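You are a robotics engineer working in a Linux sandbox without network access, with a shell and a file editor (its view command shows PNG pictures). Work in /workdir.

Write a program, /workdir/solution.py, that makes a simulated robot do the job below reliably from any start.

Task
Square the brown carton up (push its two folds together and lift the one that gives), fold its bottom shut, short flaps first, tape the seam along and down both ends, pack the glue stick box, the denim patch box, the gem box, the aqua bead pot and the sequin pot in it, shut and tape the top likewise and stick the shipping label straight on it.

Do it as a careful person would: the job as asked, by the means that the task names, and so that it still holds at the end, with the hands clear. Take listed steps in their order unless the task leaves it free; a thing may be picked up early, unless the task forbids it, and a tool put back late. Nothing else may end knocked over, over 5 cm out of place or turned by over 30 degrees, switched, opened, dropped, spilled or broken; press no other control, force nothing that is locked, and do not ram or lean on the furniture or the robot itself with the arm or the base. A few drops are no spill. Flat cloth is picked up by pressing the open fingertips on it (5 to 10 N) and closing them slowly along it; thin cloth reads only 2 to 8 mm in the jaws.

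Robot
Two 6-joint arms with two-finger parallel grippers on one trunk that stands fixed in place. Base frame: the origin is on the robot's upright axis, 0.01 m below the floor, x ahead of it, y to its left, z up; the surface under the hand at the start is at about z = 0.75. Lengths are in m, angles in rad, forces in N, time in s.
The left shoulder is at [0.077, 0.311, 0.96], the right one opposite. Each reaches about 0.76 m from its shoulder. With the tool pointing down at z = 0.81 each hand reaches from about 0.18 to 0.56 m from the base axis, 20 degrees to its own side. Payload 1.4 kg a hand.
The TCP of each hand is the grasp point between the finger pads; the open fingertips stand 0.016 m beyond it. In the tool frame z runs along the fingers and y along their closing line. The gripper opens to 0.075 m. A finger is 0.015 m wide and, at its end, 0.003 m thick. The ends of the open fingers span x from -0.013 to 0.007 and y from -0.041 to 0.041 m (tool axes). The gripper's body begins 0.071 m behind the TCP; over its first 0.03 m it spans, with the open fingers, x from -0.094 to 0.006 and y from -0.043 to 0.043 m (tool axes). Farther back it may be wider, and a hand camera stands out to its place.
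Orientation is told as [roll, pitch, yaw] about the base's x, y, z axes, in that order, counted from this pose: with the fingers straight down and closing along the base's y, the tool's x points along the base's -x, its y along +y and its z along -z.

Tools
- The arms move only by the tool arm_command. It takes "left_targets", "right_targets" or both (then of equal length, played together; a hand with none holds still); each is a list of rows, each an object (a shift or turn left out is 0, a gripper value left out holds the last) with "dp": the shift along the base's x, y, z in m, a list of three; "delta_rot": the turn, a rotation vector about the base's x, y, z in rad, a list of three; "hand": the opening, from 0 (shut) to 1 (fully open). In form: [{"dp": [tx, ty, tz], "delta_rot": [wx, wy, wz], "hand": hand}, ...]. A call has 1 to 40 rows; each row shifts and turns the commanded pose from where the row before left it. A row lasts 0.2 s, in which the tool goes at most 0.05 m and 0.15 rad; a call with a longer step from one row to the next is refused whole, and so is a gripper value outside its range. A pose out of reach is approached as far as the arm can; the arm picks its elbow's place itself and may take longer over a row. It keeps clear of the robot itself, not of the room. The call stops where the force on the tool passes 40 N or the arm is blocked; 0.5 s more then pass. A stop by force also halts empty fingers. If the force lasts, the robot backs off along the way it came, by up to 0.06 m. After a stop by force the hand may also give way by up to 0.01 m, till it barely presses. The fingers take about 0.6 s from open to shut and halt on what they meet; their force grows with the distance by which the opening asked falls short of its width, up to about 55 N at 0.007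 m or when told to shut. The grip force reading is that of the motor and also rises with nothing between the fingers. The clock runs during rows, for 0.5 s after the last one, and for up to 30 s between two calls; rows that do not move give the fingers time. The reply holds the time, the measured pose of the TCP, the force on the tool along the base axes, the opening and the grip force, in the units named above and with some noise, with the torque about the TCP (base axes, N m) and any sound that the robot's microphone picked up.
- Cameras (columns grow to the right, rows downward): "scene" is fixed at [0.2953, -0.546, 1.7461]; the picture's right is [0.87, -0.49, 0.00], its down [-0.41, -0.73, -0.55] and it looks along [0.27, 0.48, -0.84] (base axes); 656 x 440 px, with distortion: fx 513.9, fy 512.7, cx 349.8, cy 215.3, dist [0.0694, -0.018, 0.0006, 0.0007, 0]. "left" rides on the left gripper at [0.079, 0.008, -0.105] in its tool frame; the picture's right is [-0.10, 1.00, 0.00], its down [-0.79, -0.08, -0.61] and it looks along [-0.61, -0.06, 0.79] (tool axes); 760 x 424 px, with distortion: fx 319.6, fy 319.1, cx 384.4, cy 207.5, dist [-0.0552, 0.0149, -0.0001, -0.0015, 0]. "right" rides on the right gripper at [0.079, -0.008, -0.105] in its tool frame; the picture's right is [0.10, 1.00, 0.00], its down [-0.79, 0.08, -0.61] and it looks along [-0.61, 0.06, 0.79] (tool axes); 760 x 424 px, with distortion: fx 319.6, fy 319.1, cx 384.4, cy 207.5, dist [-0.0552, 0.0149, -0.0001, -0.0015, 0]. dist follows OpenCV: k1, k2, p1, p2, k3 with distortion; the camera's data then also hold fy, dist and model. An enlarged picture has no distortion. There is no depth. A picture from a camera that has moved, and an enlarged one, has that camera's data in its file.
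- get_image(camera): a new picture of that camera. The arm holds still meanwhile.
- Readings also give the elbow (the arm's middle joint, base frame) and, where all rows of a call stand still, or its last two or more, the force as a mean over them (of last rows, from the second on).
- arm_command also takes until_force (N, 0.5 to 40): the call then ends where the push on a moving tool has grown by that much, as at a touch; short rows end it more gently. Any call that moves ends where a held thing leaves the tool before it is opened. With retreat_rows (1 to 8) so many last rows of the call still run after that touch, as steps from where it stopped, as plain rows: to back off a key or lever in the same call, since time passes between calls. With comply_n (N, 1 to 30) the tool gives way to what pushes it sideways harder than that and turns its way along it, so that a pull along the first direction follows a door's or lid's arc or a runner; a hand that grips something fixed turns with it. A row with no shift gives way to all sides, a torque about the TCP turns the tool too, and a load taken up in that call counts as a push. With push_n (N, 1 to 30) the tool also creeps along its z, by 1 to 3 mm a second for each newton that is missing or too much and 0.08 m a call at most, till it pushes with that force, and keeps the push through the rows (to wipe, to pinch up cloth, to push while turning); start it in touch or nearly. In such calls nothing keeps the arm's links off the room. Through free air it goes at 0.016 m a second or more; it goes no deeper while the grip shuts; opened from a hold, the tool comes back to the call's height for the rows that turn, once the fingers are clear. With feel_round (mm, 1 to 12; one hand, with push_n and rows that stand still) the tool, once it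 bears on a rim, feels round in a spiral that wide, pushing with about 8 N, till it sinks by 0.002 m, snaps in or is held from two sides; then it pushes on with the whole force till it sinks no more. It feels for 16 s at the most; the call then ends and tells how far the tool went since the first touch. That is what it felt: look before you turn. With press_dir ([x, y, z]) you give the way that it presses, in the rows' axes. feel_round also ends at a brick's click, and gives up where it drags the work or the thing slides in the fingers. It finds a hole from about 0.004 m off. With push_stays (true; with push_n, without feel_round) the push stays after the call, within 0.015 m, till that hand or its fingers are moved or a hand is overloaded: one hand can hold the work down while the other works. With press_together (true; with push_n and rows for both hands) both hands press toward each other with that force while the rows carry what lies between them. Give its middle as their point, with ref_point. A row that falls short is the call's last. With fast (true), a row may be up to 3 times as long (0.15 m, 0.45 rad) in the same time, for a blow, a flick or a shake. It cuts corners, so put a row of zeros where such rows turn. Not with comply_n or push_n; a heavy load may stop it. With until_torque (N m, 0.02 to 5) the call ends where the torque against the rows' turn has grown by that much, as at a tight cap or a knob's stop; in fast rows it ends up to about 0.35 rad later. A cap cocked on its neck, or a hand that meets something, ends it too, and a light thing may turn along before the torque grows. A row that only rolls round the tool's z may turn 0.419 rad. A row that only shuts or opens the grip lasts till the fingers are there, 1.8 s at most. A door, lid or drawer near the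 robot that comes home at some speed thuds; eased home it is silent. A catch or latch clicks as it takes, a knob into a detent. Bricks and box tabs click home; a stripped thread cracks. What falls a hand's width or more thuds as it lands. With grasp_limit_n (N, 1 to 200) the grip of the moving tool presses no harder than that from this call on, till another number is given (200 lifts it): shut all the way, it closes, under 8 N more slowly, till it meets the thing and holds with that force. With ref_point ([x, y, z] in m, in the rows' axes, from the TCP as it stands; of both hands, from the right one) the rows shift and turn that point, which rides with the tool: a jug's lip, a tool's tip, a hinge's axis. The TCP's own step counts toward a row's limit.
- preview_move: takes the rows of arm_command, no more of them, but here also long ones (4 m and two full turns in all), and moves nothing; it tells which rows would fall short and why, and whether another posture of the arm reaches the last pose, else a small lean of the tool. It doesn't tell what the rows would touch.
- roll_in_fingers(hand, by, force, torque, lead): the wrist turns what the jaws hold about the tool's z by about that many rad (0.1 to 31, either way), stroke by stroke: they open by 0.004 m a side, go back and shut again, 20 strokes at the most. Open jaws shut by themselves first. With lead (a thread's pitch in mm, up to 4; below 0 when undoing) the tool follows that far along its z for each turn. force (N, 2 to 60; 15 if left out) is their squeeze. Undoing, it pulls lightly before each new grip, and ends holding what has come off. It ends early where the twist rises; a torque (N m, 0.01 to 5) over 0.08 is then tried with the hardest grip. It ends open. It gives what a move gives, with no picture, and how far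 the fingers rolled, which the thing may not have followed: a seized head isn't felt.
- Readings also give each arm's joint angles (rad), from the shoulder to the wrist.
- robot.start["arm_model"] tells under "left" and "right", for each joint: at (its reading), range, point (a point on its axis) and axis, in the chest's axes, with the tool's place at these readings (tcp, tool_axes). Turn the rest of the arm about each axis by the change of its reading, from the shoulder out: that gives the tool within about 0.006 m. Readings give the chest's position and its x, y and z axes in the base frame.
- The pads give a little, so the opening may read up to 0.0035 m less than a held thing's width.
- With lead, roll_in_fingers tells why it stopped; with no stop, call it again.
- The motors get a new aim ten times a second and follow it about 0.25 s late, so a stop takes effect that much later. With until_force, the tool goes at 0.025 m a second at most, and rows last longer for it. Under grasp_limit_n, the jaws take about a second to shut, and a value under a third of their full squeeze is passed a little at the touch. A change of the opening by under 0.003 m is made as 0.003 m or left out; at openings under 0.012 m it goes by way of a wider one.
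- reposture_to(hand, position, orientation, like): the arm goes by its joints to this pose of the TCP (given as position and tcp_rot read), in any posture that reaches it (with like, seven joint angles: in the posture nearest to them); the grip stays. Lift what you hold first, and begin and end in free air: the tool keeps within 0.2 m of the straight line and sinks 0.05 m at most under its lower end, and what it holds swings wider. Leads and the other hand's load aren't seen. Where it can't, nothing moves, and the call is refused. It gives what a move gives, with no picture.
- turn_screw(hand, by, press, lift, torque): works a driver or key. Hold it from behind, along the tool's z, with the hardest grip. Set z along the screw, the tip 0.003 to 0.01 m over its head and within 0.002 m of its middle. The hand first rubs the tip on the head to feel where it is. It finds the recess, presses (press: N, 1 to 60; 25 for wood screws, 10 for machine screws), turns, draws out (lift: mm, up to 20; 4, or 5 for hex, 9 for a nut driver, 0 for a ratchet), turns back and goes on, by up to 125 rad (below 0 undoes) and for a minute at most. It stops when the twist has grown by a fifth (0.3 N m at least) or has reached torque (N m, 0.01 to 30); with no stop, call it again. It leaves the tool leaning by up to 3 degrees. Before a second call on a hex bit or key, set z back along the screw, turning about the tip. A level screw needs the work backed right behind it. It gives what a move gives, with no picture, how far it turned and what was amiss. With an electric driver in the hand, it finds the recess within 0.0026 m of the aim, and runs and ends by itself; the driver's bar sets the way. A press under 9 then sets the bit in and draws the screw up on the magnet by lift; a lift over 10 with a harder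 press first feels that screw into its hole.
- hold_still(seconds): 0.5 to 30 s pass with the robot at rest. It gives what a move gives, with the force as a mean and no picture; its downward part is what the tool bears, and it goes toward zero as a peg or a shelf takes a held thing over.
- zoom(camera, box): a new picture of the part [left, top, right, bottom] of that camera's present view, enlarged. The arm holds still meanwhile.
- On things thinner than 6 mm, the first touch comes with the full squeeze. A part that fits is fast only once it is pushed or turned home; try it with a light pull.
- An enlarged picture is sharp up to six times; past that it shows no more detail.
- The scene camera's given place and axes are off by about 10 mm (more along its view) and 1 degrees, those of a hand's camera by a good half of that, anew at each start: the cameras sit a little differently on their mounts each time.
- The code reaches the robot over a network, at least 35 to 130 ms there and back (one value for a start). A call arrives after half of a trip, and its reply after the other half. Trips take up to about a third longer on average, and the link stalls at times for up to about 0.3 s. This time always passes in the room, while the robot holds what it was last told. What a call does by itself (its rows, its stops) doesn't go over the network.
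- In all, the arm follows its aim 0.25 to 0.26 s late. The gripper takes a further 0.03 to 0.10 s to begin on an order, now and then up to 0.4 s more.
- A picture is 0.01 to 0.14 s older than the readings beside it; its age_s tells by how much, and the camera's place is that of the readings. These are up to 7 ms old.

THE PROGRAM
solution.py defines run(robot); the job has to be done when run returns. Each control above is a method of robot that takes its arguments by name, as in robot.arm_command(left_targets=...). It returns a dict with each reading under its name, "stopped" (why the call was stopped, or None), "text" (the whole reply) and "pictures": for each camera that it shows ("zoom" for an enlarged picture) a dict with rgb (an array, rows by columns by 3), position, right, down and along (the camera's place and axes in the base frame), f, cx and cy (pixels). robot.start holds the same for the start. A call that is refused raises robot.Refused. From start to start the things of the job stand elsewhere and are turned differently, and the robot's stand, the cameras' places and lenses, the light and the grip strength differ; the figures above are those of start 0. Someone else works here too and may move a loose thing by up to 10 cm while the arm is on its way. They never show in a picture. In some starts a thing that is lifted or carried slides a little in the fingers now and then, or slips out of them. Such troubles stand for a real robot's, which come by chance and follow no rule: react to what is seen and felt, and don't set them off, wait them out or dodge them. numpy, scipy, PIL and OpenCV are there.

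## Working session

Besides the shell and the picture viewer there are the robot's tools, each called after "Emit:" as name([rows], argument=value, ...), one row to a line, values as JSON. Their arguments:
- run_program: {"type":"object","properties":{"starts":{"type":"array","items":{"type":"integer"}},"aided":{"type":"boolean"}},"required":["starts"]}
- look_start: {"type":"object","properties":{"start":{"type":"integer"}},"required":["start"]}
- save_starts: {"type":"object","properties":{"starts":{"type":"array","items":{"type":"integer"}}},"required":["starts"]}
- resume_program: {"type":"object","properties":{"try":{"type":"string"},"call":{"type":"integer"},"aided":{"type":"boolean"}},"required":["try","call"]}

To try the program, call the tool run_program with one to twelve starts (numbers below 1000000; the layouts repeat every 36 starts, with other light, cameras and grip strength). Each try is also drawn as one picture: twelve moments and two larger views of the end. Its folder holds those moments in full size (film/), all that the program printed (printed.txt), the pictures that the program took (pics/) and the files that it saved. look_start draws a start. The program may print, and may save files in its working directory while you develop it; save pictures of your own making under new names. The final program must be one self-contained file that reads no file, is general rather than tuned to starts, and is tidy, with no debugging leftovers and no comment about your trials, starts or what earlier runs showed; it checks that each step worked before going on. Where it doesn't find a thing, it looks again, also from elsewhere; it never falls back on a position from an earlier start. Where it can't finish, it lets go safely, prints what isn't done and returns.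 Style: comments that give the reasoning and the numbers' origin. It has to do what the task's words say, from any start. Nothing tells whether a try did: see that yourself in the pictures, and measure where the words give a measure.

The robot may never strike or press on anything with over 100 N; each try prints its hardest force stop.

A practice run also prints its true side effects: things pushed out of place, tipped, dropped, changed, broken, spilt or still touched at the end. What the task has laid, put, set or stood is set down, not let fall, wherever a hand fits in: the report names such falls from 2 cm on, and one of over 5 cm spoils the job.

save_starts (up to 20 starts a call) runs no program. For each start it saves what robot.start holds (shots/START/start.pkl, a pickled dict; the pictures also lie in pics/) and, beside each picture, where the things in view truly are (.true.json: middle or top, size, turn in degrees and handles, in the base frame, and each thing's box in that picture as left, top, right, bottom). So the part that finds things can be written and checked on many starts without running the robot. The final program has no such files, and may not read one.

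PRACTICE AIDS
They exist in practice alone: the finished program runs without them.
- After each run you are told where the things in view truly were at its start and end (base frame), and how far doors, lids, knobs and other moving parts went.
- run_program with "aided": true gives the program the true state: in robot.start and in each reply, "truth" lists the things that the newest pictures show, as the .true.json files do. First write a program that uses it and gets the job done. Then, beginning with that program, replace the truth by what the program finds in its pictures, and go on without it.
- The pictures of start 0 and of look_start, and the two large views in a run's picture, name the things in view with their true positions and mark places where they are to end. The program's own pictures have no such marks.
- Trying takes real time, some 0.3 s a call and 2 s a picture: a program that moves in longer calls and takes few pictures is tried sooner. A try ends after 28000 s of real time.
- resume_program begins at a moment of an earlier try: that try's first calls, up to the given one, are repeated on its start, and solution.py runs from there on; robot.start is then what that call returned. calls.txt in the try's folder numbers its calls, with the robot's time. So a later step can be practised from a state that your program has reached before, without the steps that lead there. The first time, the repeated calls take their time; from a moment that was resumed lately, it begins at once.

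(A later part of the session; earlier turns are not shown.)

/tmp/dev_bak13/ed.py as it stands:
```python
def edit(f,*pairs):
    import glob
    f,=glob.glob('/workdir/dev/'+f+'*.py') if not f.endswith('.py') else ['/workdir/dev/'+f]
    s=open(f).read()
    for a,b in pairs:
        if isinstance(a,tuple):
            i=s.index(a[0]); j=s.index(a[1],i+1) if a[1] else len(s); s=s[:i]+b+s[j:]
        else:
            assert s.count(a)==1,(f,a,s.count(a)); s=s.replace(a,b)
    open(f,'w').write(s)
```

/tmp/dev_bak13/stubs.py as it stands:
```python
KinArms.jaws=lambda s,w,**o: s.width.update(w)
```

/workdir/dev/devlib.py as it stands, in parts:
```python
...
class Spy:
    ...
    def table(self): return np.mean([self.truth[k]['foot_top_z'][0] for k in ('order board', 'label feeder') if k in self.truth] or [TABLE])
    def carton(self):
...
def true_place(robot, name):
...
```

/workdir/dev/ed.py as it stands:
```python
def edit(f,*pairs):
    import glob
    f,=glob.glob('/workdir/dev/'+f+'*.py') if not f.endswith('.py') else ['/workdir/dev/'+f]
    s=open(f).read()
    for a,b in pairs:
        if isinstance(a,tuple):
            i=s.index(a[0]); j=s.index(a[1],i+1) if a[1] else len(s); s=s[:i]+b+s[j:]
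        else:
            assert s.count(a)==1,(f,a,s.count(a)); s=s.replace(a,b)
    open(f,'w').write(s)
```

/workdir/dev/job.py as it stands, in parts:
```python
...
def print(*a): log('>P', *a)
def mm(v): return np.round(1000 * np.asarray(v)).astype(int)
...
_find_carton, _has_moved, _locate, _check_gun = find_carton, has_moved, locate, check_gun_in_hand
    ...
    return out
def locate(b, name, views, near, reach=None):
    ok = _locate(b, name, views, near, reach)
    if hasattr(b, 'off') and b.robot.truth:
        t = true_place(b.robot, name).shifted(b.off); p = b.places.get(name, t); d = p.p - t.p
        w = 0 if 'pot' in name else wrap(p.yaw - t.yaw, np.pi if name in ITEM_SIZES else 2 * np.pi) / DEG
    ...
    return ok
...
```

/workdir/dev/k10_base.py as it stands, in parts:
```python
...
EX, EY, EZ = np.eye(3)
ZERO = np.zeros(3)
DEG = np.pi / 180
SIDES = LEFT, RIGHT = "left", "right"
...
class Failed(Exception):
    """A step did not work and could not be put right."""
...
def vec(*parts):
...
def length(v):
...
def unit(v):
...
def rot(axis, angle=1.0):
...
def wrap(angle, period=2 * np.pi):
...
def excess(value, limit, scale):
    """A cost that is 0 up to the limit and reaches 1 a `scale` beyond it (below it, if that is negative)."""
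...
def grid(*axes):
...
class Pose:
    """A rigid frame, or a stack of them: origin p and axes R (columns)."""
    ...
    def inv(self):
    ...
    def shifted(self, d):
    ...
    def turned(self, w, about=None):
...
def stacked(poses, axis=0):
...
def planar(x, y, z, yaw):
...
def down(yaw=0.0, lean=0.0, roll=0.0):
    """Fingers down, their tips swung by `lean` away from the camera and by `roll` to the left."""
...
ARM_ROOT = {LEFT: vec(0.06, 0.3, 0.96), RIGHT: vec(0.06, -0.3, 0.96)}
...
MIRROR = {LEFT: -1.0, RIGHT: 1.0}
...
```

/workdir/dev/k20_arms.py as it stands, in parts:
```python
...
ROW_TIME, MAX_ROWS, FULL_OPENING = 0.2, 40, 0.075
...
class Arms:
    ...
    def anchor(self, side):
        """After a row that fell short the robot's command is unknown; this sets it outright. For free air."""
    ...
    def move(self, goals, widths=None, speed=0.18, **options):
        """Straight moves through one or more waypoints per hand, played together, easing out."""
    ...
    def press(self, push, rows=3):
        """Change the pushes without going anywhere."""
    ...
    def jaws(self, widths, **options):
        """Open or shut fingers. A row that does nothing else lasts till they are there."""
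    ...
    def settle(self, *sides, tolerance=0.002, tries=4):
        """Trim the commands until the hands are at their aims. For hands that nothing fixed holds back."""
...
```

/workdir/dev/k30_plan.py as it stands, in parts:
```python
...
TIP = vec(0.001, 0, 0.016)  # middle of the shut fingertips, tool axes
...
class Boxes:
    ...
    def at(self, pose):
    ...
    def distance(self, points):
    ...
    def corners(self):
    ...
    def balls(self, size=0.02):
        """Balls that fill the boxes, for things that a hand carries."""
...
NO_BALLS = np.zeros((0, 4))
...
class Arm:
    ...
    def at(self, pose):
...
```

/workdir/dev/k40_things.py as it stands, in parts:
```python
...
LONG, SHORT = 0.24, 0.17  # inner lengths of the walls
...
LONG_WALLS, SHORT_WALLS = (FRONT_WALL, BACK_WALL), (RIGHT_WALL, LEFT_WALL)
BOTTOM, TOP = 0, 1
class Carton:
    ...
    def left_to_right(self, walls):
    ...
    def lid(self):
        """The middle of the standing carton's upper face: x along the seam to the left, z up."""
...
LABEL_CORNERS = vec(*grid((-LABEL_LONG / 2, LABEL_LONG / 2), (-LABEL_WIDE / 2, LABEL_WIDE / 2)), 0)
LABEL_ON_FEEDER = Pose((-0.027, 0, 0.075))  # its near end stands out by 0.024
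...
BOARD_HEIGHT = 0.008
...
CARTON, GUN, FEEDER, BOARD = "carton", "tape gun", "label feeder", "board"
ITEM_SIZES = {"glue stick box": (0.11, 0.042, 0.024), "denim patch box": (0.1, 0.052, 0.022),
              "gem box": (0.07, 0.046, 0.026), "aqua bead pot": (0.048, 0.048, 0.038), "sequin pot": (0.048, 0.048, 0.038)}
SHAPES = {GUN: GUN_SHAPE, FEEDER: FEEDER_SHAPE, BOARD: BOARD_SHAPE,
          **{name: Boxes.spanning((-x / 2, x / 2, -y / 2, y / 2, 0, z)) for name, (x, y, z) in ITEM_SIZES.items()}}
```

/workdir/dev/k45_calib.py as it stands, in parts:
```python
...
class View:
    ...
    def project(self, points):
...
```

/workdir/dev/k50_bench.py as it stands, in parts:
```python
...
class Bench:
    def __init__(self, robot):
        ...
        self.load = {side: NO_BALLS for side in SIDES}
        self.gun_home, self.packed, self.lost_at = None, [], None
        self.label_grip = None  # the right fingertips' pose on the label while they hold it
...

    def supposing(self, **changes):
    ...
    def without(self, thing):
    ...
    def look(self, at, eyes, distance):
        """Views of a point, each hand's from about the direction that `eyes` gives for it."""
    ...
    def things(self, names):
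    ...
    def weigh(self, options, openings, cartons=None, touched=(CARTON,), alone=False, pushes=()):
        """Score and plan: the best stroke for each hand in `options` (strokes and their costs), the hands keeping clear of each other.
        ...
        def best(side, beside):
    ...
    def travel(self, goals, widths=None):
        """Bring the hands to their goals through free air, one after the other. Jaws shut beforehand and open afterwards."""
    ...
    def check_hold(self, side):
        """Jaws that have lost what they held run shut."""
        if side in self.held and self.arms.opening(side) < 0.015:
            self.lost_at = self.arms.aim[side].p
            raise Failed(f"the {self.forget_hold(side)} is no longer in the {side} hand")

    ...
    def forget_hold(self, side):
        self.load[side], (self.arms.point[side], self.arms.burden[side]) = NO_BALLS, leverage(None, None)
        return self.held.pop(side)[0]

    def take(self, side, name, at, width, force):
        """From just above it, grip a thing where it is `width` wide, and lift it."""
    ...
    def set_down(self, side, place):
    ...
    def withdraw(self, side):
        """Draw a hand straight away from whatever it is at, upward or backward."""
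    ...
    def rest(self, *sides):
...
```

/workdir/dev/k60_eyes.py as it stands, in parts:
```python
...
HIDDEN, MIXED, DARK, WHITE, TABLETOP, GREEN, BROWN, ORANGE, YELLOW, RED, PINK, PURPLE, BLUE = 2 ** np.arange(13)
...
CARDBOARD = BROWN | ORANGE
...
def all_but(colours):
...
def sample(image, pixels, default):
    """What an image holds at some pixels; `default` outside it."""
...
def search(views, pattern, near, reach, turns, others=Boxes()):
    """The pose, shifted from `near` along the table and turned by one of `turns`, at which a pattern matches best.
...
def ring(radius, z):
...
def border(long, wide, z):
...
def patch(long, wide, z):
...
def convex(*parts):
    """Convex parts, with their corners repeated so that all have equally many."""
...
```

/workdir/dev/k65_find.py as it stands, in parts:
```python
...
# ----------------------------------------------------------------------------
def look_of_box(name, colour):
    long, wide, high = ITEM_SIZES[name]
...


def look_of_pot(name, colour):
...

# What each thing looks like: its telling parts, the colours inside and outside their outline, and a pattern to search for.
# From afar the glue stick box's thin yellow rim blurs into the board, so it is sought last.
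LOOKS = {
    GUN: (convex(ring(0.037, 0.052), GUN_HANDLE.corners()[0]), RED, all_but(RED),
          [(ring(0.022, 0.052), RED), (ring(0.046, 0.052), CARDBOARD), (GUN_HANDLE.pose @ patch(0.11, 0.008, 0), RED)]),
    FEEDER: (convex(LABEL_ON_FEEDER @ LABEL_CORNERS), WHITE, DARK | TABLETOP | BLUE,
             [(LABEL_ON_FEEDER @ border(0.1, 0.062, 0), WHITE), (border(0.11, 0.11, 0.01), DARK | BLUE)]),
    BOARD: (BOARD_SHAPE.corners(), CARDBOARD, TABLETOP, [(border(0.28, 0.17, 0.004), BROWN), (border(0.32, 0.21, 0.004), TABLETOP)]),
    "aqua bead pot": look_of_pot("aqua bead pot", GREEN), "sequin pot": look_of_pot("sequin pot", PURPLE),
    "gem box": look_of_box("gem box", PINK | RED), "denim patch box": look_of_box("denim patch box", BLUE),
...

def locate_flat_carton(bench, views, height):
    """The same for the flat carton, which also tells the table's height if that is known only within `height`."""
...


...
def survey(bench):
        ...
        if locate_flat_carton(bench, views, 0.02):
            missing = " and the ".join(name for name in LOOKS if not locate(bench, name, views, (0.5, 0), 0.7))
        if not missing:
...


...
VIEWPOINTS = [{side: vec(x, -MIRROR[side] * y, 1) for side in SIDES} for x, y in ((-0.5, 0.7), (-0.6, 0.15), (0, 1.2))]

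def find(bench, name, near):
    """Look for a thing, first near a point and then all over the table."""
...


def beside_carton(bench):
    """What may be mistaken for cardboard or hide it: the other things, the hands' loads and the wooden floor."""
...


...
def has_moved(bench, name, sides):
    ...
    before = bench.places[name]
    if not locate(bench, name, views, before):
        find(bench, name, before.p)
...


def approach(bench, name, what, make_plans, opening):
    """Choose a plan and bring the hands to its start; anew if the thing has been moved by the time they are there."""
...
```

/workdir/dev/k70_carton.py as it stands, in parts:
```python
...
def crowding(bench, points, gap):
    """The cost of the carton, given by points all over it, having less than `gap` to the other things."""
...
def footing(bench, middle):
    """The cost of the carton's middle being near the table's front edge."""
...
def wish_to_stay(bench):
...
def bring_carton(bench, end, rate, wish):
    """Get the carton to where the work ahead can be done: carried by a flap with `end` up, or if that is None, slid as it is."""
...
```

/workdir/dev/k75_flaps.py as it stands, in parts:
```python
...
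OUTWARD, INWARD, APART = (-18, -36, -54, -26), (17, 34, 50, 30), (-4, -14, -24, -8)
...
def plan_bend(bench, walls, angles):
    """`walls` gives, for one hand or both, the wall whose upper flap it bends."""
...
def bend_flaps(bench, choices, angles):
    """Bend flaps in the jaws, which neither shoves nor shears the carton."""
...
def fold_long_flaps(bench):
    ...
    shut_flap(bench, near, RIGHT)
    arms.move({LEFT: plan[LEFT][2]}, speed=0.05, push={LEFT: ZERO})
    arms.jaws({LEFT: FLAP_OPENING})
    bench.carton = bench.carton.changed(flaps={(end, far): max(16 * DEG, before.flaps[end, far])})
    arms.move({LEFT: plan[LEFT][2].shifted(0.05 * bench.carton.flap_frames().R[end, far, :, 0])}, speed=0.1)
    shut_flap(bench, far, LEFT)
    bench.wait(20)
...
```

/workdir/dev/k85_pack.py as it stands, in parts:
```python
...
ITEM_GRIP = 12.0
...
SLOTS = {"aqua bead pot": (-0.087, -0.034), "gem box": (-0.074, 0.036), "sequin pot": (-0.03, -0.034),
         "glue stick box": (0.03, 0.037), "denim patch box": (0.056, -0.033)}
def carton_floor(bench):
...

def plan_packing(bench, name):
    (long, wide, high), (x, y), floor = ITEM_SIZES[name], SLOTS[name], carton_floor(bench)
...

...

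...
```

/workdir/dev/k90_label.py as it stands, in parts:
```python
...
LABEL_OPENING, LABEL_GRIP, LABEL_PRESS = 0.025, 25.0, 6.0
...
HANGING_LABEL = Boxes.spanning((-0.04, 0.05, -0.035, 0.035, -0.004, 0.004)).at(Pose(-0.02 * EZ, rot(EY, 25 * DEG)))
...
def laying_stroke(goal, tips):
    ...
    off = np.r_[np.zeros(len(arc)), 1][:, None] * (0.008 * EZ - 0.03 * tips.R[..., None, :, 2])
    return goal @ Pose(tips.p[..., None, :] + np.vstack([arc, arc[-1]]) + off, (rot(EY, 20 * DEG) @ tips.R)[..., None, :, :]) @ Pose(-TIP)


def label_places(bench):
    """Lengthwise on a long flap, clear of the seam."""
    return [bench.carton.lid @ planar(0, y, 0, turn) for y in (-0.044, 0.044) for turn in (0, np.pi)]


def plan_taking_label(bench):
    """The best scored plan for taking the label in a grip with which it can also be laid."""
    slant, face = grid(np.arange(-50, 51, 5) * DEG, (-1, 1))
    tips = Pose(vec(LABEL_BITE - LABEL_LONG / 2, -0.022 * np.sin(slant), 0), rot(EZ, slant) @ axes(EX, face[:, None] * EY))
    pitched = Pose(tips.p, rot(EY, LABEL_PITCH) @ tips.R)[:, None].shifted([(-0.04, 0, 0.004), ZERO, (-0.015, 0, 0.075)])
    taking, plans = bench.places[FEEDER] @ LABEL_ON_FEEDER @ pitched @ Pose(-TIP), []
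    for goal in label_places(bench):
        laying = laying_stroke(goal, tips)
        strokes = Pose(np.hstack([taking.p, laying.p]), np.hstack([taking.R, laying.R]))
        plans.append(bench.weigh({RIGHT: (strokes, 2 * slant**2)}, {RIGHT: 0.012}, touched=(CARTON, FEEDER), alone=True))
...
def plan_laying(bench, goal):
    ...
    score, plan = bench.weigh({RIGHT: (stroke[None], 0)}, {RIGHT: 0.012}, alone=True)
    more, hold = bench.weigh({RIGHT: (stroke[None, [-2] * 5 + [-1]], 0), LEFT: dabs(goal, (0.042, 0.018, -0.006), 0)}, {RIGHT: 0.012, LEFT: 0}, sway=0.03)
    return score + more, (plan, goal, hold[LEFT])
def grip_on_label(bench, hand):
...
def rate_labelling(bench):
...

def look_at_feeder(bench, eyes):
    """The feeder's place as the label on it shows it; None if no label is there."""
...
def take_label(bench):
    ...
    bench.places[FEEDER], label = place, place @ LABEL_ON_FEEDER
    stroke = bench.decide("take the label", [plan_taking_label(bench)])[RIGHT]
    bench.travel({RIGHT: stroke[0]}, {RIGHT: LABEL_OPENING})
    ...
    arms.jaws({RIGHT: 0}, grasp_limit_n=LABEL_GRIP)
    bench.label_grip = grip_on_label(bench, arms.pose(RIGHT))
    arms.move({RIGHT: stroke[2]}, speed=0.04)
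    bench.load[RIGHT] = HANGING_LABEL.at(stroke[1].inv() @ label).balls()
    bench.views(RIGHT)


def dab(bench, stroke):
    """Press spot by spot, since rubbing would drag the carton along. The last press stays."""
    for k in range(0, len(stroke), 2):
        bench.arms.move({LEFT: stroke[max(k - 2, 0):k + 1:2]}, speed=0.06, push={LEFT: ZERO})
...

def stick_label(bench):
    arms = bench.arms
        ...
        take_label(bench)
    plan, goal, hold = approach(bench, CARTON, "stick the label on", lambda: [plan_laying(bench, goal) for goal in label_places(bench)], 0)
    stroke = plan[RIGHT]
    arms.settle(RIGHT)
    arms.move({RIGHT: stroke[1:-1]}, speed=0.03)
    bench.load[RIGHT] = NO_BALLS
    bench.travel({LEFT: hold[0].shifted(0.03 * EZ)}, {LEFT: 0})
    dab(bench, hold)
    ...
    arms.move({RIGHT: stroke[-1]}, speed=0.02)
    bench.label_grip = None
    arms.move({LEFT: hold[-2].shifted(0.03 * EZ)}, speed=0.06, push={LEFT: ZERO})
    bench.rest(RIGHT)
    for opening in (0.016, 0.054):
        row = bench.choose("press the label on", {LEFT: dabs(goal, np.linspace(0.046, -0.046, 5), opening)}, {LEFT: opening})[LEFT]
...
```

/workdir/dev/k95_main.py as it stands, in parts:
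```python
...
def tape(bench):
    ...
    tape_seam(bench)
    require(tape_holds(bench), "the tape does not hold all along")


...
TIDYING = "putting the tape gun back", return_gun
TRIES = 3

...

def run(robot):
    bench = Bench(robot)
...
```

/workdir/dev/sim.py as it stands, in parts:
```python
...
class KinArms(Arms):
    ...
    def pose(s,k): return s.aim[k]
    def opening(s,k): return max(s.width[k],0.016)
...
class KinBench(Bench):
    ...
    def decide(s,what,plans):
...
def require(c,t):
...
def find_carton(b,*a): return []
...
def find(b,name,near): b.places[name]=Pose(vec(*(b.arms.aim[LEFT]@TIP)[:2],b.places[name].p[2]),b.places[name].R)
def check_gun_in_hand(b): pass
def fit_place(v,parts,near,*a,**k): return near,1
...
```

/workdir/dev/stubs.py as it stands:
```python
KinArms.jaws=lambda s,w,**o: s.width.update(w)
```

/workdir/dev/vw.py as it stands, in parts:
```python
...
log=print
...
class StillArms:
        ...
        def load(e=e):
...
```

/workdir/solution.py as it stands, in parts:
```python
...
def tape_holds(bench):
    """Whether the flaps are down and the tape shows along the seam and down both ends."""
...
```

```bash
cd /workdir && cat > /tmp/e2.py <<'E'
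exec(open('/workdir/dev/ed.py').read())
edit('k40',(("ITEM_SIZES = {","SHAPES = {"),'''ITEMS = {"aqua bead pot": (0.048, 0.048, 0.038), "sequin pot": (0.048, 0.048, 0.038), "gem box": (0.07, 0.046, 0.026),
         "denim patch box": (0.1, 0.052, 0.022), "glue stick box": (0.11, 0.042, 0.024)}
# An item that has slipped from the hand may lie in another way, which is then part of its name.
WAYS_TO_LIE = _, UPSIDE_DOWN, ON_ITS_SIDE = "", " (upside down)", " (on its side)"
ITEM_OF = {item + how: item for item in ITEMS for how in WAYS_TO_LIE}
ITEM_SIZES = {item + how: (x, z, y) if how == ON_ITS_SIDE else (x, y, z) for item, (x, y, z) in ITEMS.items() for how in WAYS_TO_LIE}
'''))
edit('k50',("self.gun_home, self.packed, self.lost_at = None, [], None","self.gun_home, self.packed = None, set()\n        self.let_go_at = ZERO  # where a hand last parted with a thing"),
("            self.lost_at = self.arms.aim[side].p\n",""),
("        return self.held.pop(side)[0]","        self.let_go_at = self.arms.aim[side].p\n        return self.held.pop(side)[0]"))
edit('k65',(("def look_of_box","# What each thing looks"),'''ITEM_COLOURS = dict(zip(ITEMS, (GREEN, PURPLE, PINK | RED, BLUE, YELLOW)))


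def look_of_item(name):
    """Upright, a box is told by the white field on it and a pot by its white lid."""
    (long, wide, high), colour = ITEM_SIZES[name], ITEM_COLOURS[ITEM_OF[name]]
    parts, pattern = SHAPES[name].corners(), [(patch(0.7 * long, 0.4 * wide, high), colour)]
    if "pot" in name and name.endswith(ON_ITS_SIDE):
        parts = convex(Pose(high / 2 * EZ, rot(EX, np.pi / 2)) @ ring(long / 2 - 0.001, (-wide / 2, wide / 2)))
    elif "pot" in name:
        parts = convex(ring(long / 2, vec(0, 0.008) + (high - 0.008) * (name in ITEMS)), ring(long / 2 - 0.002, (0, high)))
        if name in ITEMS:
            pattern = [(patch(long / 2, long / 2, high), WHITE), (ring(long / 4, 0.004), colour)]
    elif name in ITEMS:
        rim = colour | CARDBOARD * (colour == YELLOW)  # from afar a thin yellow rim blurs into the board
        return (convex(border(0.88 * long, 0.58 * wide, high)), WHITE, all_but(WHITE),
                [(border(long - 0.005, wide - 0.008, high), rim), (patch(0.8 * long, 0.4 * wide, high), WHITE)])
    return parts, colour | WHITE | DARK, CARDBOARD | TABLETOP, pattern


'''),
(('''    "aqua bead pot": look_of_pot(''',"def locate_flat_carton"),'''    **{name: look_of_item(name) for name in ITEM_SIZES}}
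GOOD_FIT = 0.45


def sight(bench, name, views, near, reach=None):
    """Where and how well the views show a thing, if at all: about at the pose `near`, or within `reach` of that point."""
    parts, inside, outside, pattern = LOOKS[name]
    others = bench.carton.boxes() + bench.things(set(bench.places) - {name, BOARD})
    for _ in range(3 if reach else 1):
        place = search(views, pattern, planar(*near[:2], bench.table + 0.004, 0), reach, np.arange(-180, 180, 10) * DEG, others) if reach else near
        foot = vec(*place.p[:2], bench.table)
        on_board = name in ITEM_SIZES and bench.things([BOARD]).distance(foot) < 0.001
        place, quality = fit_place(views, parts, Pose(foot + on_board * BOARD_HEIGHT * EZ, place.R), inside, outside, others)
        # From close by much of a thing is in shade, so less is asked where it only has to be confirmed.
        if quality > (GOOD_FIT if reach or length(place.p - near.p) > 0.006 else 0.25):
            return place, quality
        others += SHAPES[name].at(place)  # something that only looks like it
    return None, 0


def locate(bench, names, views, near, reach=None):
    """Note the place of the one among `names` that the views show best. Returns whether they show any."""
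    name, place, quality = max(((name, *sight(bench, name, views, near, reach)) for name in names), key=lambda fit: fit[2])
    if quality:
        bench.places[name] = place
    return quality > 0


'''),
("for name in LOOKS if not locate(bench, name, views","for name in (GUN, FEEDER, BOARD, *ITEMS) if not locate(bench, [name], views"),
(("def find(bench","def beside_carton"),'''def look_about(bench, near, eyes, reach):
    """Views of the table about a point, by the hands that needn't go farther than half the `reach` to the other side."""
    return bench.look(vec(*near[:2], bench.table), {side: eyes[side] for side in SIDES if MIRROR[side] * near[1] < reach / 2}, 0.36)


def find(bench, name, near):
    """Look for a thing, first near a point and then all over the table."""
    views = []
    for eyes, reach in zip(VIEWPOINTS, (0.2, 0.4, 0.7)):
        views += look_about(bench, near, eyes, reach)
        if locate(bench, [name], views, near, reach):
            return
    raise Failed(f"the {name} can't be seen")


'''),
("if not locate(bench, name, views, before)","if not locate(bench, [name], views, before)"))
edit('k85',(("def plan_packing",None),'''def opening_for(name):
    return min(ITEM_SIZES[name][1] + 0.026, FULL_OPENING)


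def slanted(grips, angles, opening):
    """The jaws may close at a slant, since the thing rights itself; the lower fingertip has to stay over the ground."""
    return grips.turned(angles[:, None] * EX).shifted(np.outer(np.maximum(TIP[2] + 0.002 + opening / 2 * np.abs(angles) - grips.p[:, 2], 0), EZ))


def item_grips(bench, name, steepest, choices):
    """Ways to pick a thing up, each with each of some other `choices`: the hand's pose, the grip, its lean, the choice and the cost."""
    long, wide, high = ITEM_SIZES[name]
    turn, lean, slant, along, choice = grid(
        np.arange(0, 360, 20 if long == wide else 180) * DEG, np.arange(-20, steepest + 1, 5) * DEG,
        np.linspace(-1, 1, 7) * (12 if "pot" in name else 18) * DEG, [0] if "pot" in name else np.linspace(-1, 1, 7) * (long / 2 - 0.014), choices)
    grips = Pose(vec(along, 0, max(0.02, high - 0.012)), down(0, lean))
    picks = bench.places[name] @ planar(0, 0, 0, turn) @ slanted(grips, slant, opening_for(name))
    return picks, grips, lean, choice, (slant / 0.2) ** 2 + (along / 0.04) ** 2 + lean**2


def plan_packing(bench, name):
    wide, (x, y), floor = ITEM_SIZES[name][1], SLOTS[ITEM_OF[name]], carton_floor(bench)
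    pick, grip, lean, inward, cost = item_grips(bench, name, 40, vec(3, 8, 13) * DEG)
    put = floor @ planar(x, y, 0, np.pi) @ slanted(grip, -np.sign(y) * inward, wide)
    # On the way in, hand and camera keep to the middle; up there the arm reaches only with a leaning hand.
    aside = 0.6 * unit(floor.inv() @ ARM_ROOT[LEFT])[1]
    entry = [floor @ Pose(vec(-0.09 * np.sin(a), -0.07 * b, z), down(np.pi, a, b))
             for a, b, z in ((np.maximum(lean, 0.65), aside, 0.215), (np.maximum(lean, 0.3), 0.6 * aside, 0.11))]
    strokes = stacked([pick.shifted(0.05 * EZ), pick, *entry, put.shifted(0.04 * EZ), put], 1)
    score, plan = bench.weigh({LEFT: (strokes, cost + (inward / 0.25) ** 2)}, {LEFT: [opening_for(name) - 0.01] * 2 + [wide - 0.01] * 4},
                              touched=(CARTON, name, BOARD), alone=True)
    return score, (plan,)


def plan_fetching(bench, name):
    """Scored plan for moving a thing to a free place within easy reach, wholly on the board or wholly off it."""
    x, y, yaw = grid(np.arange(0.3, 0.55, 0.015), np.arange(0.1, 0.55, 0.015), np.arange(-60, 91, 30) * DEG)
    points = planar(x, y, bench.table, yaw)[:, None] @ border(*ITEM_SIZES[name][:2], 0)
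    off_board = bench.things([BOARD]).distance(points)
    on_board = off_board.max(1) < 0.001
    places = planar(x, y, bench.table + BOARD_HEIGHT * on_board, yaw)
    costs = (((x - 0.42) / 0.08) ** 2 + ((y - 0.36) / 0.2) ** 2 + 0.2 * yaw**2 + crowding(bench.without(name).without(BOARD), points, 0.04)
             + excess(bench.carton.boxes().distance(points).min(1), 0.12, -0.03) + footing(bench, places.p + 0.03 * EX))
    place = places[np.where(on_board | (off_board.min(1) > 0.025), costs, np.inf).argmin()]
    pick, grip, _, turn, cost = item_grips(bench, name, 60, (0, np.pi))
    put = place @ planar(0, 0, 0, turn) @ grip
    strokes = stacked([pick.shifted(0.05 * EZ), pick, put.shifted(0.05 * EZ), put], 1)
    score, plan = bench.weigh({LEFT: (strokes, cost)}, {LEFT: opening_for(name) - 0.01}, touched=(name, BOARD), alone=True)
    return score, (plan, place)


def rate_putting(bench, name):
    """How well a thing would go in, if it lay within easy reach."""
    return plan_packing(bench.supposing(places={name: planar(0.42, 0.38, bench.table + 0.05, np.pi / 2)}), name)[0]


def rate_packing(bench):
    return plan_bend(bench, bench.carton.left_to_right(SHORT_WALLS), OUTWARD)[0] + sum(rate_putting(bench, item) for item in ITEMS) / 2


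def packing_wish(x, y, yaw):
    return ((x - 0.42) / 0.05) ** 2 + (y / 0.08) ** 2 + ((yaw - 40) / 30) ** 2


def move_item(bench, name, what, make_plan):
    """Take a thing and set it down as the plan says, and go back the way that the hand came. Returns the plan's details."""
    arms, wide = bench.arms, ITEM_SIZES[name][1]
    plan, *details = approach(bench, name, f"{what} the {name}", lambda: [make_plan(bench, name)], opening_for(name))
    stroke = plan[LEFT]
    bench.take(LEFT, name, stroke[1], wide - 0.001, ITEM_GRIP)
    bench.travel({LEFT: stroke[2]})
    arms.move({LEFT: stroke[2:-1]}, speed=0.06)
    arms.settle(LEFT, tolerance=0.003, tries=2)
    arms.move({LEFT: stroke[-1]}, speed=0.04)
    bench.check_hold(LEFT)
    require(arms.pose(LEFT).p[2] - stroke[-1].p[2] < 0.045, f"the {name} did not go down")
    bench.forget_hold(LEFT)
    arms.jaws({LEFT: wide + 0.008})
    arms.move({LEFT: stroke[-2:1:-1]}, speed=0.08)
    return details


def pack_item(bench, name):
    """Where the thing is hard to get at, the carton is first carried away from it or the thing is fetched nearer."""
    def awkwardness():
        return plan_packing(bench, name)[0] - rate_putting(bench, name)

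    if bench.carton.boxes().distance(bench.places[name].p) < 0.12 and awkwardness() > 4:
        bring_carton(bench, TOP, lambda there: plan_packing(there, name)[0] + rate_packing(there), packing_wish)
    if awkwardness() > max(plan_fetching(bench, name)[0] + 1, 3):
        bench.places[name], = move_item(bench, name, "fetch", plan_fetching)
    move_item(bench, name, "pack", plan_packing)
    bench.packed.add(ITEM_OF[name])
    find_carton(bench)


def shown_inside(bench, items):
    """Those of the items that show in the carton: by their colour or, the upright pots in the order given, by a lid."""
    floor, cell = carton_floor(bench), 0.004
    view, = bench.look(floor.p, {RIGHT: EZ}, 0.36)
    seen = sample(view.colours, view.project(floor @ vec(np.arange(-LONG / 2, LONG / 2, cell)[:, None], np.arange(-SHORT / 2, SHORT / 2, cell), 0.03)), HIDDEN)
    coloured = {item: ndimage.binary_opening(seen & colour > 0, np.ones((2, 2))) for item, colour in ITEM_COLOURS.items()}
    boxes = np.any([cv2.morphologyEx(np.uint8(mask), cv2.MORPH_CLOSE, np.ones((13, 13))) for mask in coloured.values()], 0)
    lids = ndimage.binary_opening((seen & (WHITE | MIXED) > 0) & ~boxes, np.ones((3, 3))).sum() * cell**2 / (np.pi * 0.024**2)
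    shown = [item for item in items if coloured[item].sum() > 15]
    return shown + [item for item in items if "pot" in item and item not in shown][:int(lids + 0.7)]


def take_stock(bench):
    """Look into the carton, and on the table for whatever is neither there nor in a known place."""
    gone = sorted(set(ITEMS) - set(map(ITEM_OF.get, bench.places)), key=lambda item: item not in bench.packed)
    inside, near = shown_inside(bench, gone), bench.let_go_at
    bench.packed.update(inside)
    for item in set(gone) - set(inside):
        views = sum((look_about(bench, near, eyes, 0.6) for eyes in VIEWPOINTS), [])
        if locate(bench, [item + how for how in WAYS_TO_LIE], views, near, 0.5):
            bench.packed.discard(item)


def pack(bench):
    if not bench.packed:
        bring_carton(bench, TOP, rate_packing, packing_wish)
    if bench.carton.flaps[TOP, SHORT_WALLS].max() > -12 * DEG:
        # The hand with its camera is nearly as long as the carton, so the short flaps have to make way.
        bend_flaps(bench, [bench.carton.left_to_right(SHORT_WALLS)], OUTWARD)
    while waiting := [name for name in bench.places if name in ITEM_OF]:
        pack_item(bench, min(waiting, key=lambda name: plan_packing(bench, name)[0]))
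    take_stock(bench)
    require(bench.packed == set(ITEMS), "not all things are in the carton")
'''))
edit('k90',
(", {RIGHT: 0.012, LEFT: 0}, sway=0.03)",",\n                             {RIGHT: 0.012, LEFT: 0}, pushes={LEFT: -LABEL_PRESS * EZ})"),
(("def look_at_feeder","    stroke = bench.decide("),'''def measure_feeder(bench):
    """The feeder's place, height included, as the label on it shows it from three sides."""
    for may_have_moved in (True, False):
        label = bench.places[FEEDER] @ LABEL_ON_FEEDER
        views = sum((bench.look(label.p, {RIGHT: label.R @ eye}, 0.24) for eye in ((-0.7, 0.7, 1), (-0.7, -0.7, 1), (-1, 0, 0.5))), [])
        place, quality = fit_place(views, LOOKS[FEEDER][0], bench.places[FEEDER], *LOOKS[FEEDER][1:3], height=0.004)
        if quality > GOOD_FIT:
            return place
        require(may_have_moved, "the label can't be made out on its feeder")
        find(bench, FEEDER, bench.places[FEEDER].p)


def take_label(bench):
    """Pinch the label off its feeder."""
    arms, label = bench.arms, bench.places[FEEDER] @ LABEL_ON_FEEDER
'''),
(("    bench.label_grip = grip_on_label(bench, arms.pose","def dab(bench"),'''    grip = grip_on_label(bench, arms.pose(RIGHT))
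    arms.move({RIGHT: stroke[2]}, speed=0.04)
    # In the jaws the label is edge-on to the camera and too thin to feel, but the feeder shows whether it is gone.
    view, = bench.views(RIGHT)
    require((sample(view.colours, view.project(label @ patch(0.05, 0.055, 0)), HIDDEN) == WHITE).mean() < 0.3, "the label stayed on its feeder")
    bench.label_grip, bench.load[RIGHT] = grip, HANGING_LABEL.at(stroke[1].inv() @ label).balls()


'''),
(("def stick_label","    plan, goal, hold = approach"),'''def lay_label(bench):
    """Bring the label from its feeder onto the lid. Returns its pose there."""
    arms = bench.arms
    if bench.label_grip is None:
        bench.rest(LEFT)
        bench.places[FEEDER] = measure_feeder(bench)
        if rate_labelling(bench) > 6:
            bring_carton(bench, None, rate_labelling, wish_to_stay(bench))
            bench.rest(LEFT)
            bench.places[FEEDER] = measure_feeder(bench)
        take_label(bench)
'''),
("""    arms.move({RIGHT: stroke[1:-1]}, speed=0.03)
    bench.load[RIGHT] = NO_BALLS
""","""    bench.label_grip, bench.load[RIGHT] = None, NO_BALLS
    arms.move({RIGHT: stroke[1:-1]}, speed=0.03)
"""),
("    bench.label_grip = None\n    arms.move({LEFT: hold[-2]","    arms.move({LEFT: hold[-2]"),
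("""    bench.rest(RIGHT)
    for opening""",'''    return goal


def label_on_lid(bench):
    """Look at the carton for the label's pose; None if it isn't there."""
    views = find_carton(bench)
    place, quality = max((fit_place(views, convex(LABEL_CORNERS), goal, WHITE, CARDBOARD) for goal in label_places(bench)[::2]), key=lambda fit: fit[1])
    return place if quality > 0.3 else None


def stick_label(bench):
    arms = bench.arms
    goal = label_on_lid(bench) if bench.label_grip is None else None
    if goal is None:
        goal = lay_label(bench)
    bench.rest(RIGHT)
    for opening'''),
("""push={LEFT: ZERO})
    find_carton(bench)
""","""push={LEFT: ZERO})
    place = label_on_lid(bench)
    require(place is not None, "the label is not on the carton")
    require(abs(wrap(place.yaw - bench.carton.lid.yaw, np.pi)) < 7 * DEG, "the label is not straight")
"""))
edit('k95',('''    require(tape_holds(bench), "the tape does not hold all along")\n''',''),
(("TRIES = 3","def run(robot)"),'''TRIES = 5


@contextlib.contextmanager
def reporting(what):
    """Whatever goes wrong, a failed check, a refusal or a fit without data, the hands still have to be brought to safety."""
    try:
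        yield
    except Exception as trouble:
        print(f"While {what}: {trouble}.")


def back_off(bench):
    """Stop pushing, put back what is held, let go and bring both hands to rest, as far as that goes."""
    arms = bench.arms
    for side in SIDES:
        with reporting("easing off"):
            arms.press({side: ZERO})
        arms.anchor(side)
        with contextlib.suppress(Failed):
            bench.check_hold(side)
    for side in sorted(SIDES, key=lambda side: side in bench.held):
        with reporting("letting go"):
            if not len(bench.load[side]):
                arms.jaws({side: min(arms.opening(side) + 0.03, FULL_OPENING) if arms.opening(side) > 0.001 else 0.01})
            bench.withdraw(side)
        with reporting("backing off"):
            if side in bench.held:
                bench.set_down(side, bench.held[side][2])
            bench.rest(side)


def look_again(bench):
    """After a mishap, see how the carton stands and where anything that was lost has got to."""
    require(not bench.held, "a hand is still full")
    find_carton(bench)
    if GUN not in bench.places:
        find(bench, GUN, bench.let_go_at)
    if set(ITEMS) - set(map(ITEM_OF.get, bench.places)) - bench.packed:
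        take_stock(bench)


def attempt(bench, what, step):
    for again in range(TRIES):
        with reporting(what):
            if again and step is not survey:
                look_again(bench)
            step(bench)
            return True
        back_off(bench)
    return False


'''))
edit('job.py',(("def locate(b","def check_gun_in_hand"),'''def locate(b, names, views, near, reach=None):
    st = b.robot.state_fn(); ok = _locate(b, names, views, near, reach); name = ([n for n in names if n in b.places] + names)[0]
    if len(names) > 1: EVENTS.append(dict(kind='lost', name=names[0], n=b.robot.n, views=(len(VIEWLOG) - len(views), len(VIEWLOG)), step=b.step, state=st))
    if hasattr(b, 'off') and b.robot.truth:
        t = true_place(b.robot, ITEM_OF.get(name, name)).shifted(b.off); p = b.places.get(name, t); d = p.p - t.p
        w = 0 if 'pot' in name else wrap(p.yaw - t.yaw, np.pi if name in ITEM_SIZES else 2 * np.pi) / DEG
        log('>' if not ok or length(d) > 0.006 or abs(w) > 4 or len(names) > 1 else '-', f'#{b.robot.n} locate', name, ok, mm(d), round(w), *([t.p, b.robot.truth[names[0]]['tilt']] if len(names) > 1 else []))
    return ok
@contextlib.contextmanager
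def reporting(what):
    try: yield
    except Exception as e:
        print(f"While {what}: {e}.")
        if type(e).__name__ not in ('Failed', 'Refused'): log('> BUG', traceback.format_exc()[-700:])
'''))
E
python3 /tmp/e2.py && python3 dev/names.py x; cat dev/sim.py; python3 --version
```

```text
unused ['START', 'json', 'CACHED', 'OFFSETS', 'hand_peek', 'standing']
# kinematic dry run of the whole job over layouts: sim.py first,last layouts...
exec(open('/workdir/dev/vw.py').read())
import traceback
class KinArms(Arms):
    def __init__(s):
        s.aim=dict(REST); s.width=dict.fromkeys(SIDES,0.); s.push={k:np.zeros(3) for k in SIDES}; s.point={}; s.burden={}; s.t=0; s.worst=9; s.reply={}
    def play(s,paths,widths=None,push=None,**o):
        s.width.update(widths or {}); s.push.update({k:np.array(v,float) for k,v in (push or {}).items()})
        for k,p in paths.items(): s.aim[k]=p[len(p)-1]; s.worst=min(s.worst,min(margin(k,x) for x in p))
        s.t+=0.6+0.2*max(map(len,paths.values()))
    def pose(s,k): return s.aim[k]
    def opening(s,k): return max(s.width[k],0.016)
    def force(s,k): return ZERO
class KinBench(Bench):
    def __init__(s): pass
    def wait(s,t): s.arms.t+=t
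    def views(s,*k): s.arms.t+=2*len(k); return []
    def decide(s,what,plans):
        sc=min(p[0] for p in plans)
        if not what.startswith('look') or sc>6: OUT.append(f"{'-'.join(w[:5] for w in what.split() if w not in('the','a','carton'))}:{sc:.1f}"+'!'*int(sc>4))
        return Bench.decide(s,what,plans)
def require(c,t):
    if ('room' in t or 'brought' in t) and not c: raise Failed(t)
def find_carton(b,*a): return []
def has_moved(*a): return False
def find(b,name,near): b.places[name]=Pose(vec(*(b.arms.aim[LEFT]@TIP)[:2],b.places[name].p[2]),b.places[name].R)
def check_gun_in_hand(b): pass
def fit_place(v,parts,near,*a,**k): return near,1
def fit_outline(v,m,spread,*a,**k): return np.zeros(len(spread)),1
exec(open('/workdir/dev/stubs.py').read())
def kin(s):
    b=KinBench(); vars(b).update(vars(layout(0))); vars(b).update(vars(layout(s))); b.arms=KinArms(); b.held={}; b.gun_home=None; b.packed=[]; b.label_grip=None; b.mount_errors=dict.fromkeys(SIDES,Pose())
    if GUN not in b.places: c=b.carton.pose.p; b.places[GUN]=planar(c[0]+0.04,c[1]-0.41,b.table,0)
    return b
if __name__=='__main__':
  a,z=map(int,sys.argv[1].split(','))
  for s in map(int,sys.argv[2:]):
    b=kin(s); OUT=[]; t=time.time()
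    try:
        for k,(what,step) in list(enumerate(JOB+[TIDYING]))[1:z+1]:
            if k==a: OUT=[]
            step(b); m=b.carton.middle.p
            OUT.append(f'({m[0]:.2f},{m[1]:.2f},{b.carton.lid.yaw/DEG-90:.0f})'*(k in(3,4,7,9))+f'm{b.arms.worst:.2f}!'*int(b.arms.worst<0.02)+'|'); b.arms.worst=9
    except Failed as e: OUT.append(f'FAILED {e}')
    print(s,' '.join(OUT),f'T{b.arms.t:.0f} cpu{time.time()-t:.0f}',flush=True)
Python 3.13.15
```

```bash
cd /workdir && cat >> dev/stubs.py <<'E'
def tape_shows(*a): return True
def take_stock(b): pass
def label_on_lid(b):
    b.looks=getattr(b,'looks',0)+1; return b.carton.lid if b.looks>1 else None
class _V:
    colours=np.zeros((4,4),int)
    def project(s,p): return p[...,:2]
KinBench.views=lambda s,*k: [_V() for _ in k]
E
sed -i 's/b.packed=\[\]/b.packed=set()/' dev/sim.py; dev/S 1,12 3 4 9 11 14 30 | cut -c1-900
```

```text
3 park-tape-gun:0.0 take-tape-gun:0.0 | squar-up:1.3 | carry:1.9 bend-flap:1.0 bend-flap:0.2 fold-short-flaps:2.8 (0.44,-0.08,43)| fold-long-flap:0.4 shut-long-flap:0.1 shut-long-flap:0.2 (0.44,-0.08,43)| take-tape-gun:0.0 tape-seam:0.7 | turn-over:2.2 | carry:0.7 bend-flap:0.1 pack-sequi-pot:0.7 pack-aqua-bead-pot:1.0 pack-gem-box:0.6 pack-glue-stick-box:4.0! pack-denim-patch-box:6.8! (0.40,-0.08,28)| fold-short-flaps:0.7 | carry:0.1 fold-long-flap:0.3 shut-long-flap:0.2 shut-long-flap:0.2 (0.44,-0.08,43)| take-tape-gun:0.0 tape-seam:1.2 | take-label:1.3 stick-label-on:1.7 press-label-on:0.4 press-label-on:0.4 | take-tape-gun:0.0 | T982 cpu56
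4 park-tape-gun:0.0 take-tape-gun:0.0 | squar-up:2.0 | carry:1.4 bend-flap:0.5 bend-flap:0.2 fold-short-flaps:1.0 (0.44,-0.12,38)| fold-long-flap:0.4 shut-long-flap:0.1 shut-long-flap:0.3 (0.44,-0.12,38)| take-tape-gun:0.0 tape-seam:0.8 | turn-over:2.5 | carry:2.5 bend-flap:0.4 pack-gem-box:0.8 pack-aqua-bead-pot:1.0 pack-sequi-pot:3.5 pack-denim-patch-box:6.8! pack-glue-stick-box:40.0! FAILED there is no way to pack the glue stick box T567 cpu35
9 park-tape-gun:0.0 take-tape-gun:0.0 | squar-up:1.9 | carry:2.6 carry:0.2 bend-flap:0.2 bend-flap:0.4 fold-short-flaps:1.0 (0.44,-0.08,43)| fold-long-flap:0.3 shut-long-flap:0.1 shut-long-flap:0.2 (0.44,-0.08,43)| take-tape-gun:0.0 tape-seam:0.6 | turn-over:2.1 | carry:0.7 bend-flap:0.1 pack-glue-stick-box:0.3 pack-denim-patch-box:0.6 pack-aqua-bead-pot:1.0 pack-gem-box:1.6 fetch-sequi-pot:0.5 pack-sequi-pot:0.4 (0.42,-0.00,38)| fold-short-flaps:0.8 | fold-long-flap:0.4 shut-long-flap:1.4 shut-long-flap:0.2 (0.42,-0.00,38)| take-tape-gun:0.0 tape-seam:5.3! | slide:0.2 take-label:6.3! stick-label-on:1.9 press-label-on:0.2 press-label-on:0.2 | take-tape-gun:0.0 | T1004 cpu115
11 park-tape-gun:0.0 take-tape-gun:0.0 | squar-up:2.3 | slide:1.8 carry:0.9 bend-flap:1.5 bend-flap:0.2 fold-short-flaps:1.0 (0.44,-0.04,48)| fold-long-flap:0.3 shut-long-flap:0.1 shut-long-flap:0.2 (0.44,-0.04,48)| take-tape-gun:0.0 tape-seam:0.7 | turn-over:2.3 | carry:0.7 bend-flap:0.1 pack-sequi-pot:0.4 pack-denim-patch-box:0.6 pack-gem-box:0.6 pack-aqua-bead-pot:1.0 pack-glue-stick-box:1.4 (0.42,0.00,38)| fold-short-flaps:0.8 | carry:3.4 carry:4.7! carry:7.7! carry:8.2! fold-long-flap:0.4 shut-long-flap:0.2 shut-long-flap:0.2 (0.42,-0.14,33)| take-tape-gun:0.0 tape-seam:2.8 | slide:1.7 take-label:1.8 stick-label-on:0.8 press-label-on:1.8 press-label-on:1.8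 | take-tape-gun:0.0 | T1054 cpu110
14 park-tape-gun:0.0 take-tape-gun:0.0 | squar-up:1.8 | carry:2.3 carry:0.3 bend-flap:1.5 bend-flap:0.3 fold-short-flaps:2.5 (0.44,-0.04,48)| fold-long-flap:0.3 shut-long-flap:0.1 shut-long-flap:0.2 (0.44,-0.04,48)| take-tape-gun:0.0 tape-seam:1.0 | turn-over:2.2 | carry:0.7 bend-flap:0.2 pack-glue-stick-box:0.4 pack-gem-box:0.8 pack-aqua-bead-pot:1.0 pack-denim-patch-box:1.1 fetch-sequi-pot:0.4 pack-sequi-pot:0.2 (0.42,-0.02,38)| fold-short-flaps:0.8 | carry:0.2 fold-long-flap:0.3 shut-long-flap:0.1 shut-long-flap:0.2 (0.48,-0.02,53)| take-tape-gun:0.0 tape-seam:0.6 | take-label:1.1 stick-label-on:1.5 press-label-on:1.8 press-label-on:1.8 | take-tape-gun:0.0 | T1011 cpu53
30 park-tape-gun:0.0 take-tape-gun:0.0 | slide:2.6 squar-up:2.4 | carry:1.8 bend-flap:1.5 bend-flap:0.2 fold-short-flaps:2.5 (0.44,-0.06,48)| fold-long-flap:0.3 shut-long-flap:0.1 shut-long-flap:0.2 (0.44,-0.06,48)| take-tape-gun:0.0 tape-seam:0.7 | turn-over:2.3 | carry:0.8 bend-flap:0.1 pack-glue-stick-box:0.4 pack-sequi-pot:0.5 pack-gem-box:0.8 pack-aqua-bead-pot:1.5 pack-denim-patch-box:1.6 (0.42,-0.04,18)| fold-short-flaps:0.5 | carry:0.1 fold-long-flap:0.3 shut-long-flap:0.2 shut-long-flap:0.1 (0.44,-0.06,48)| take-tape-gun:0.0 tape-seam:1.6 | take-label:8.5! stick-label-on:0.6 press-label-on:0.5 press-label-on:0.5 | take-tape-gun:0.0 | T1010 cpu71
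```

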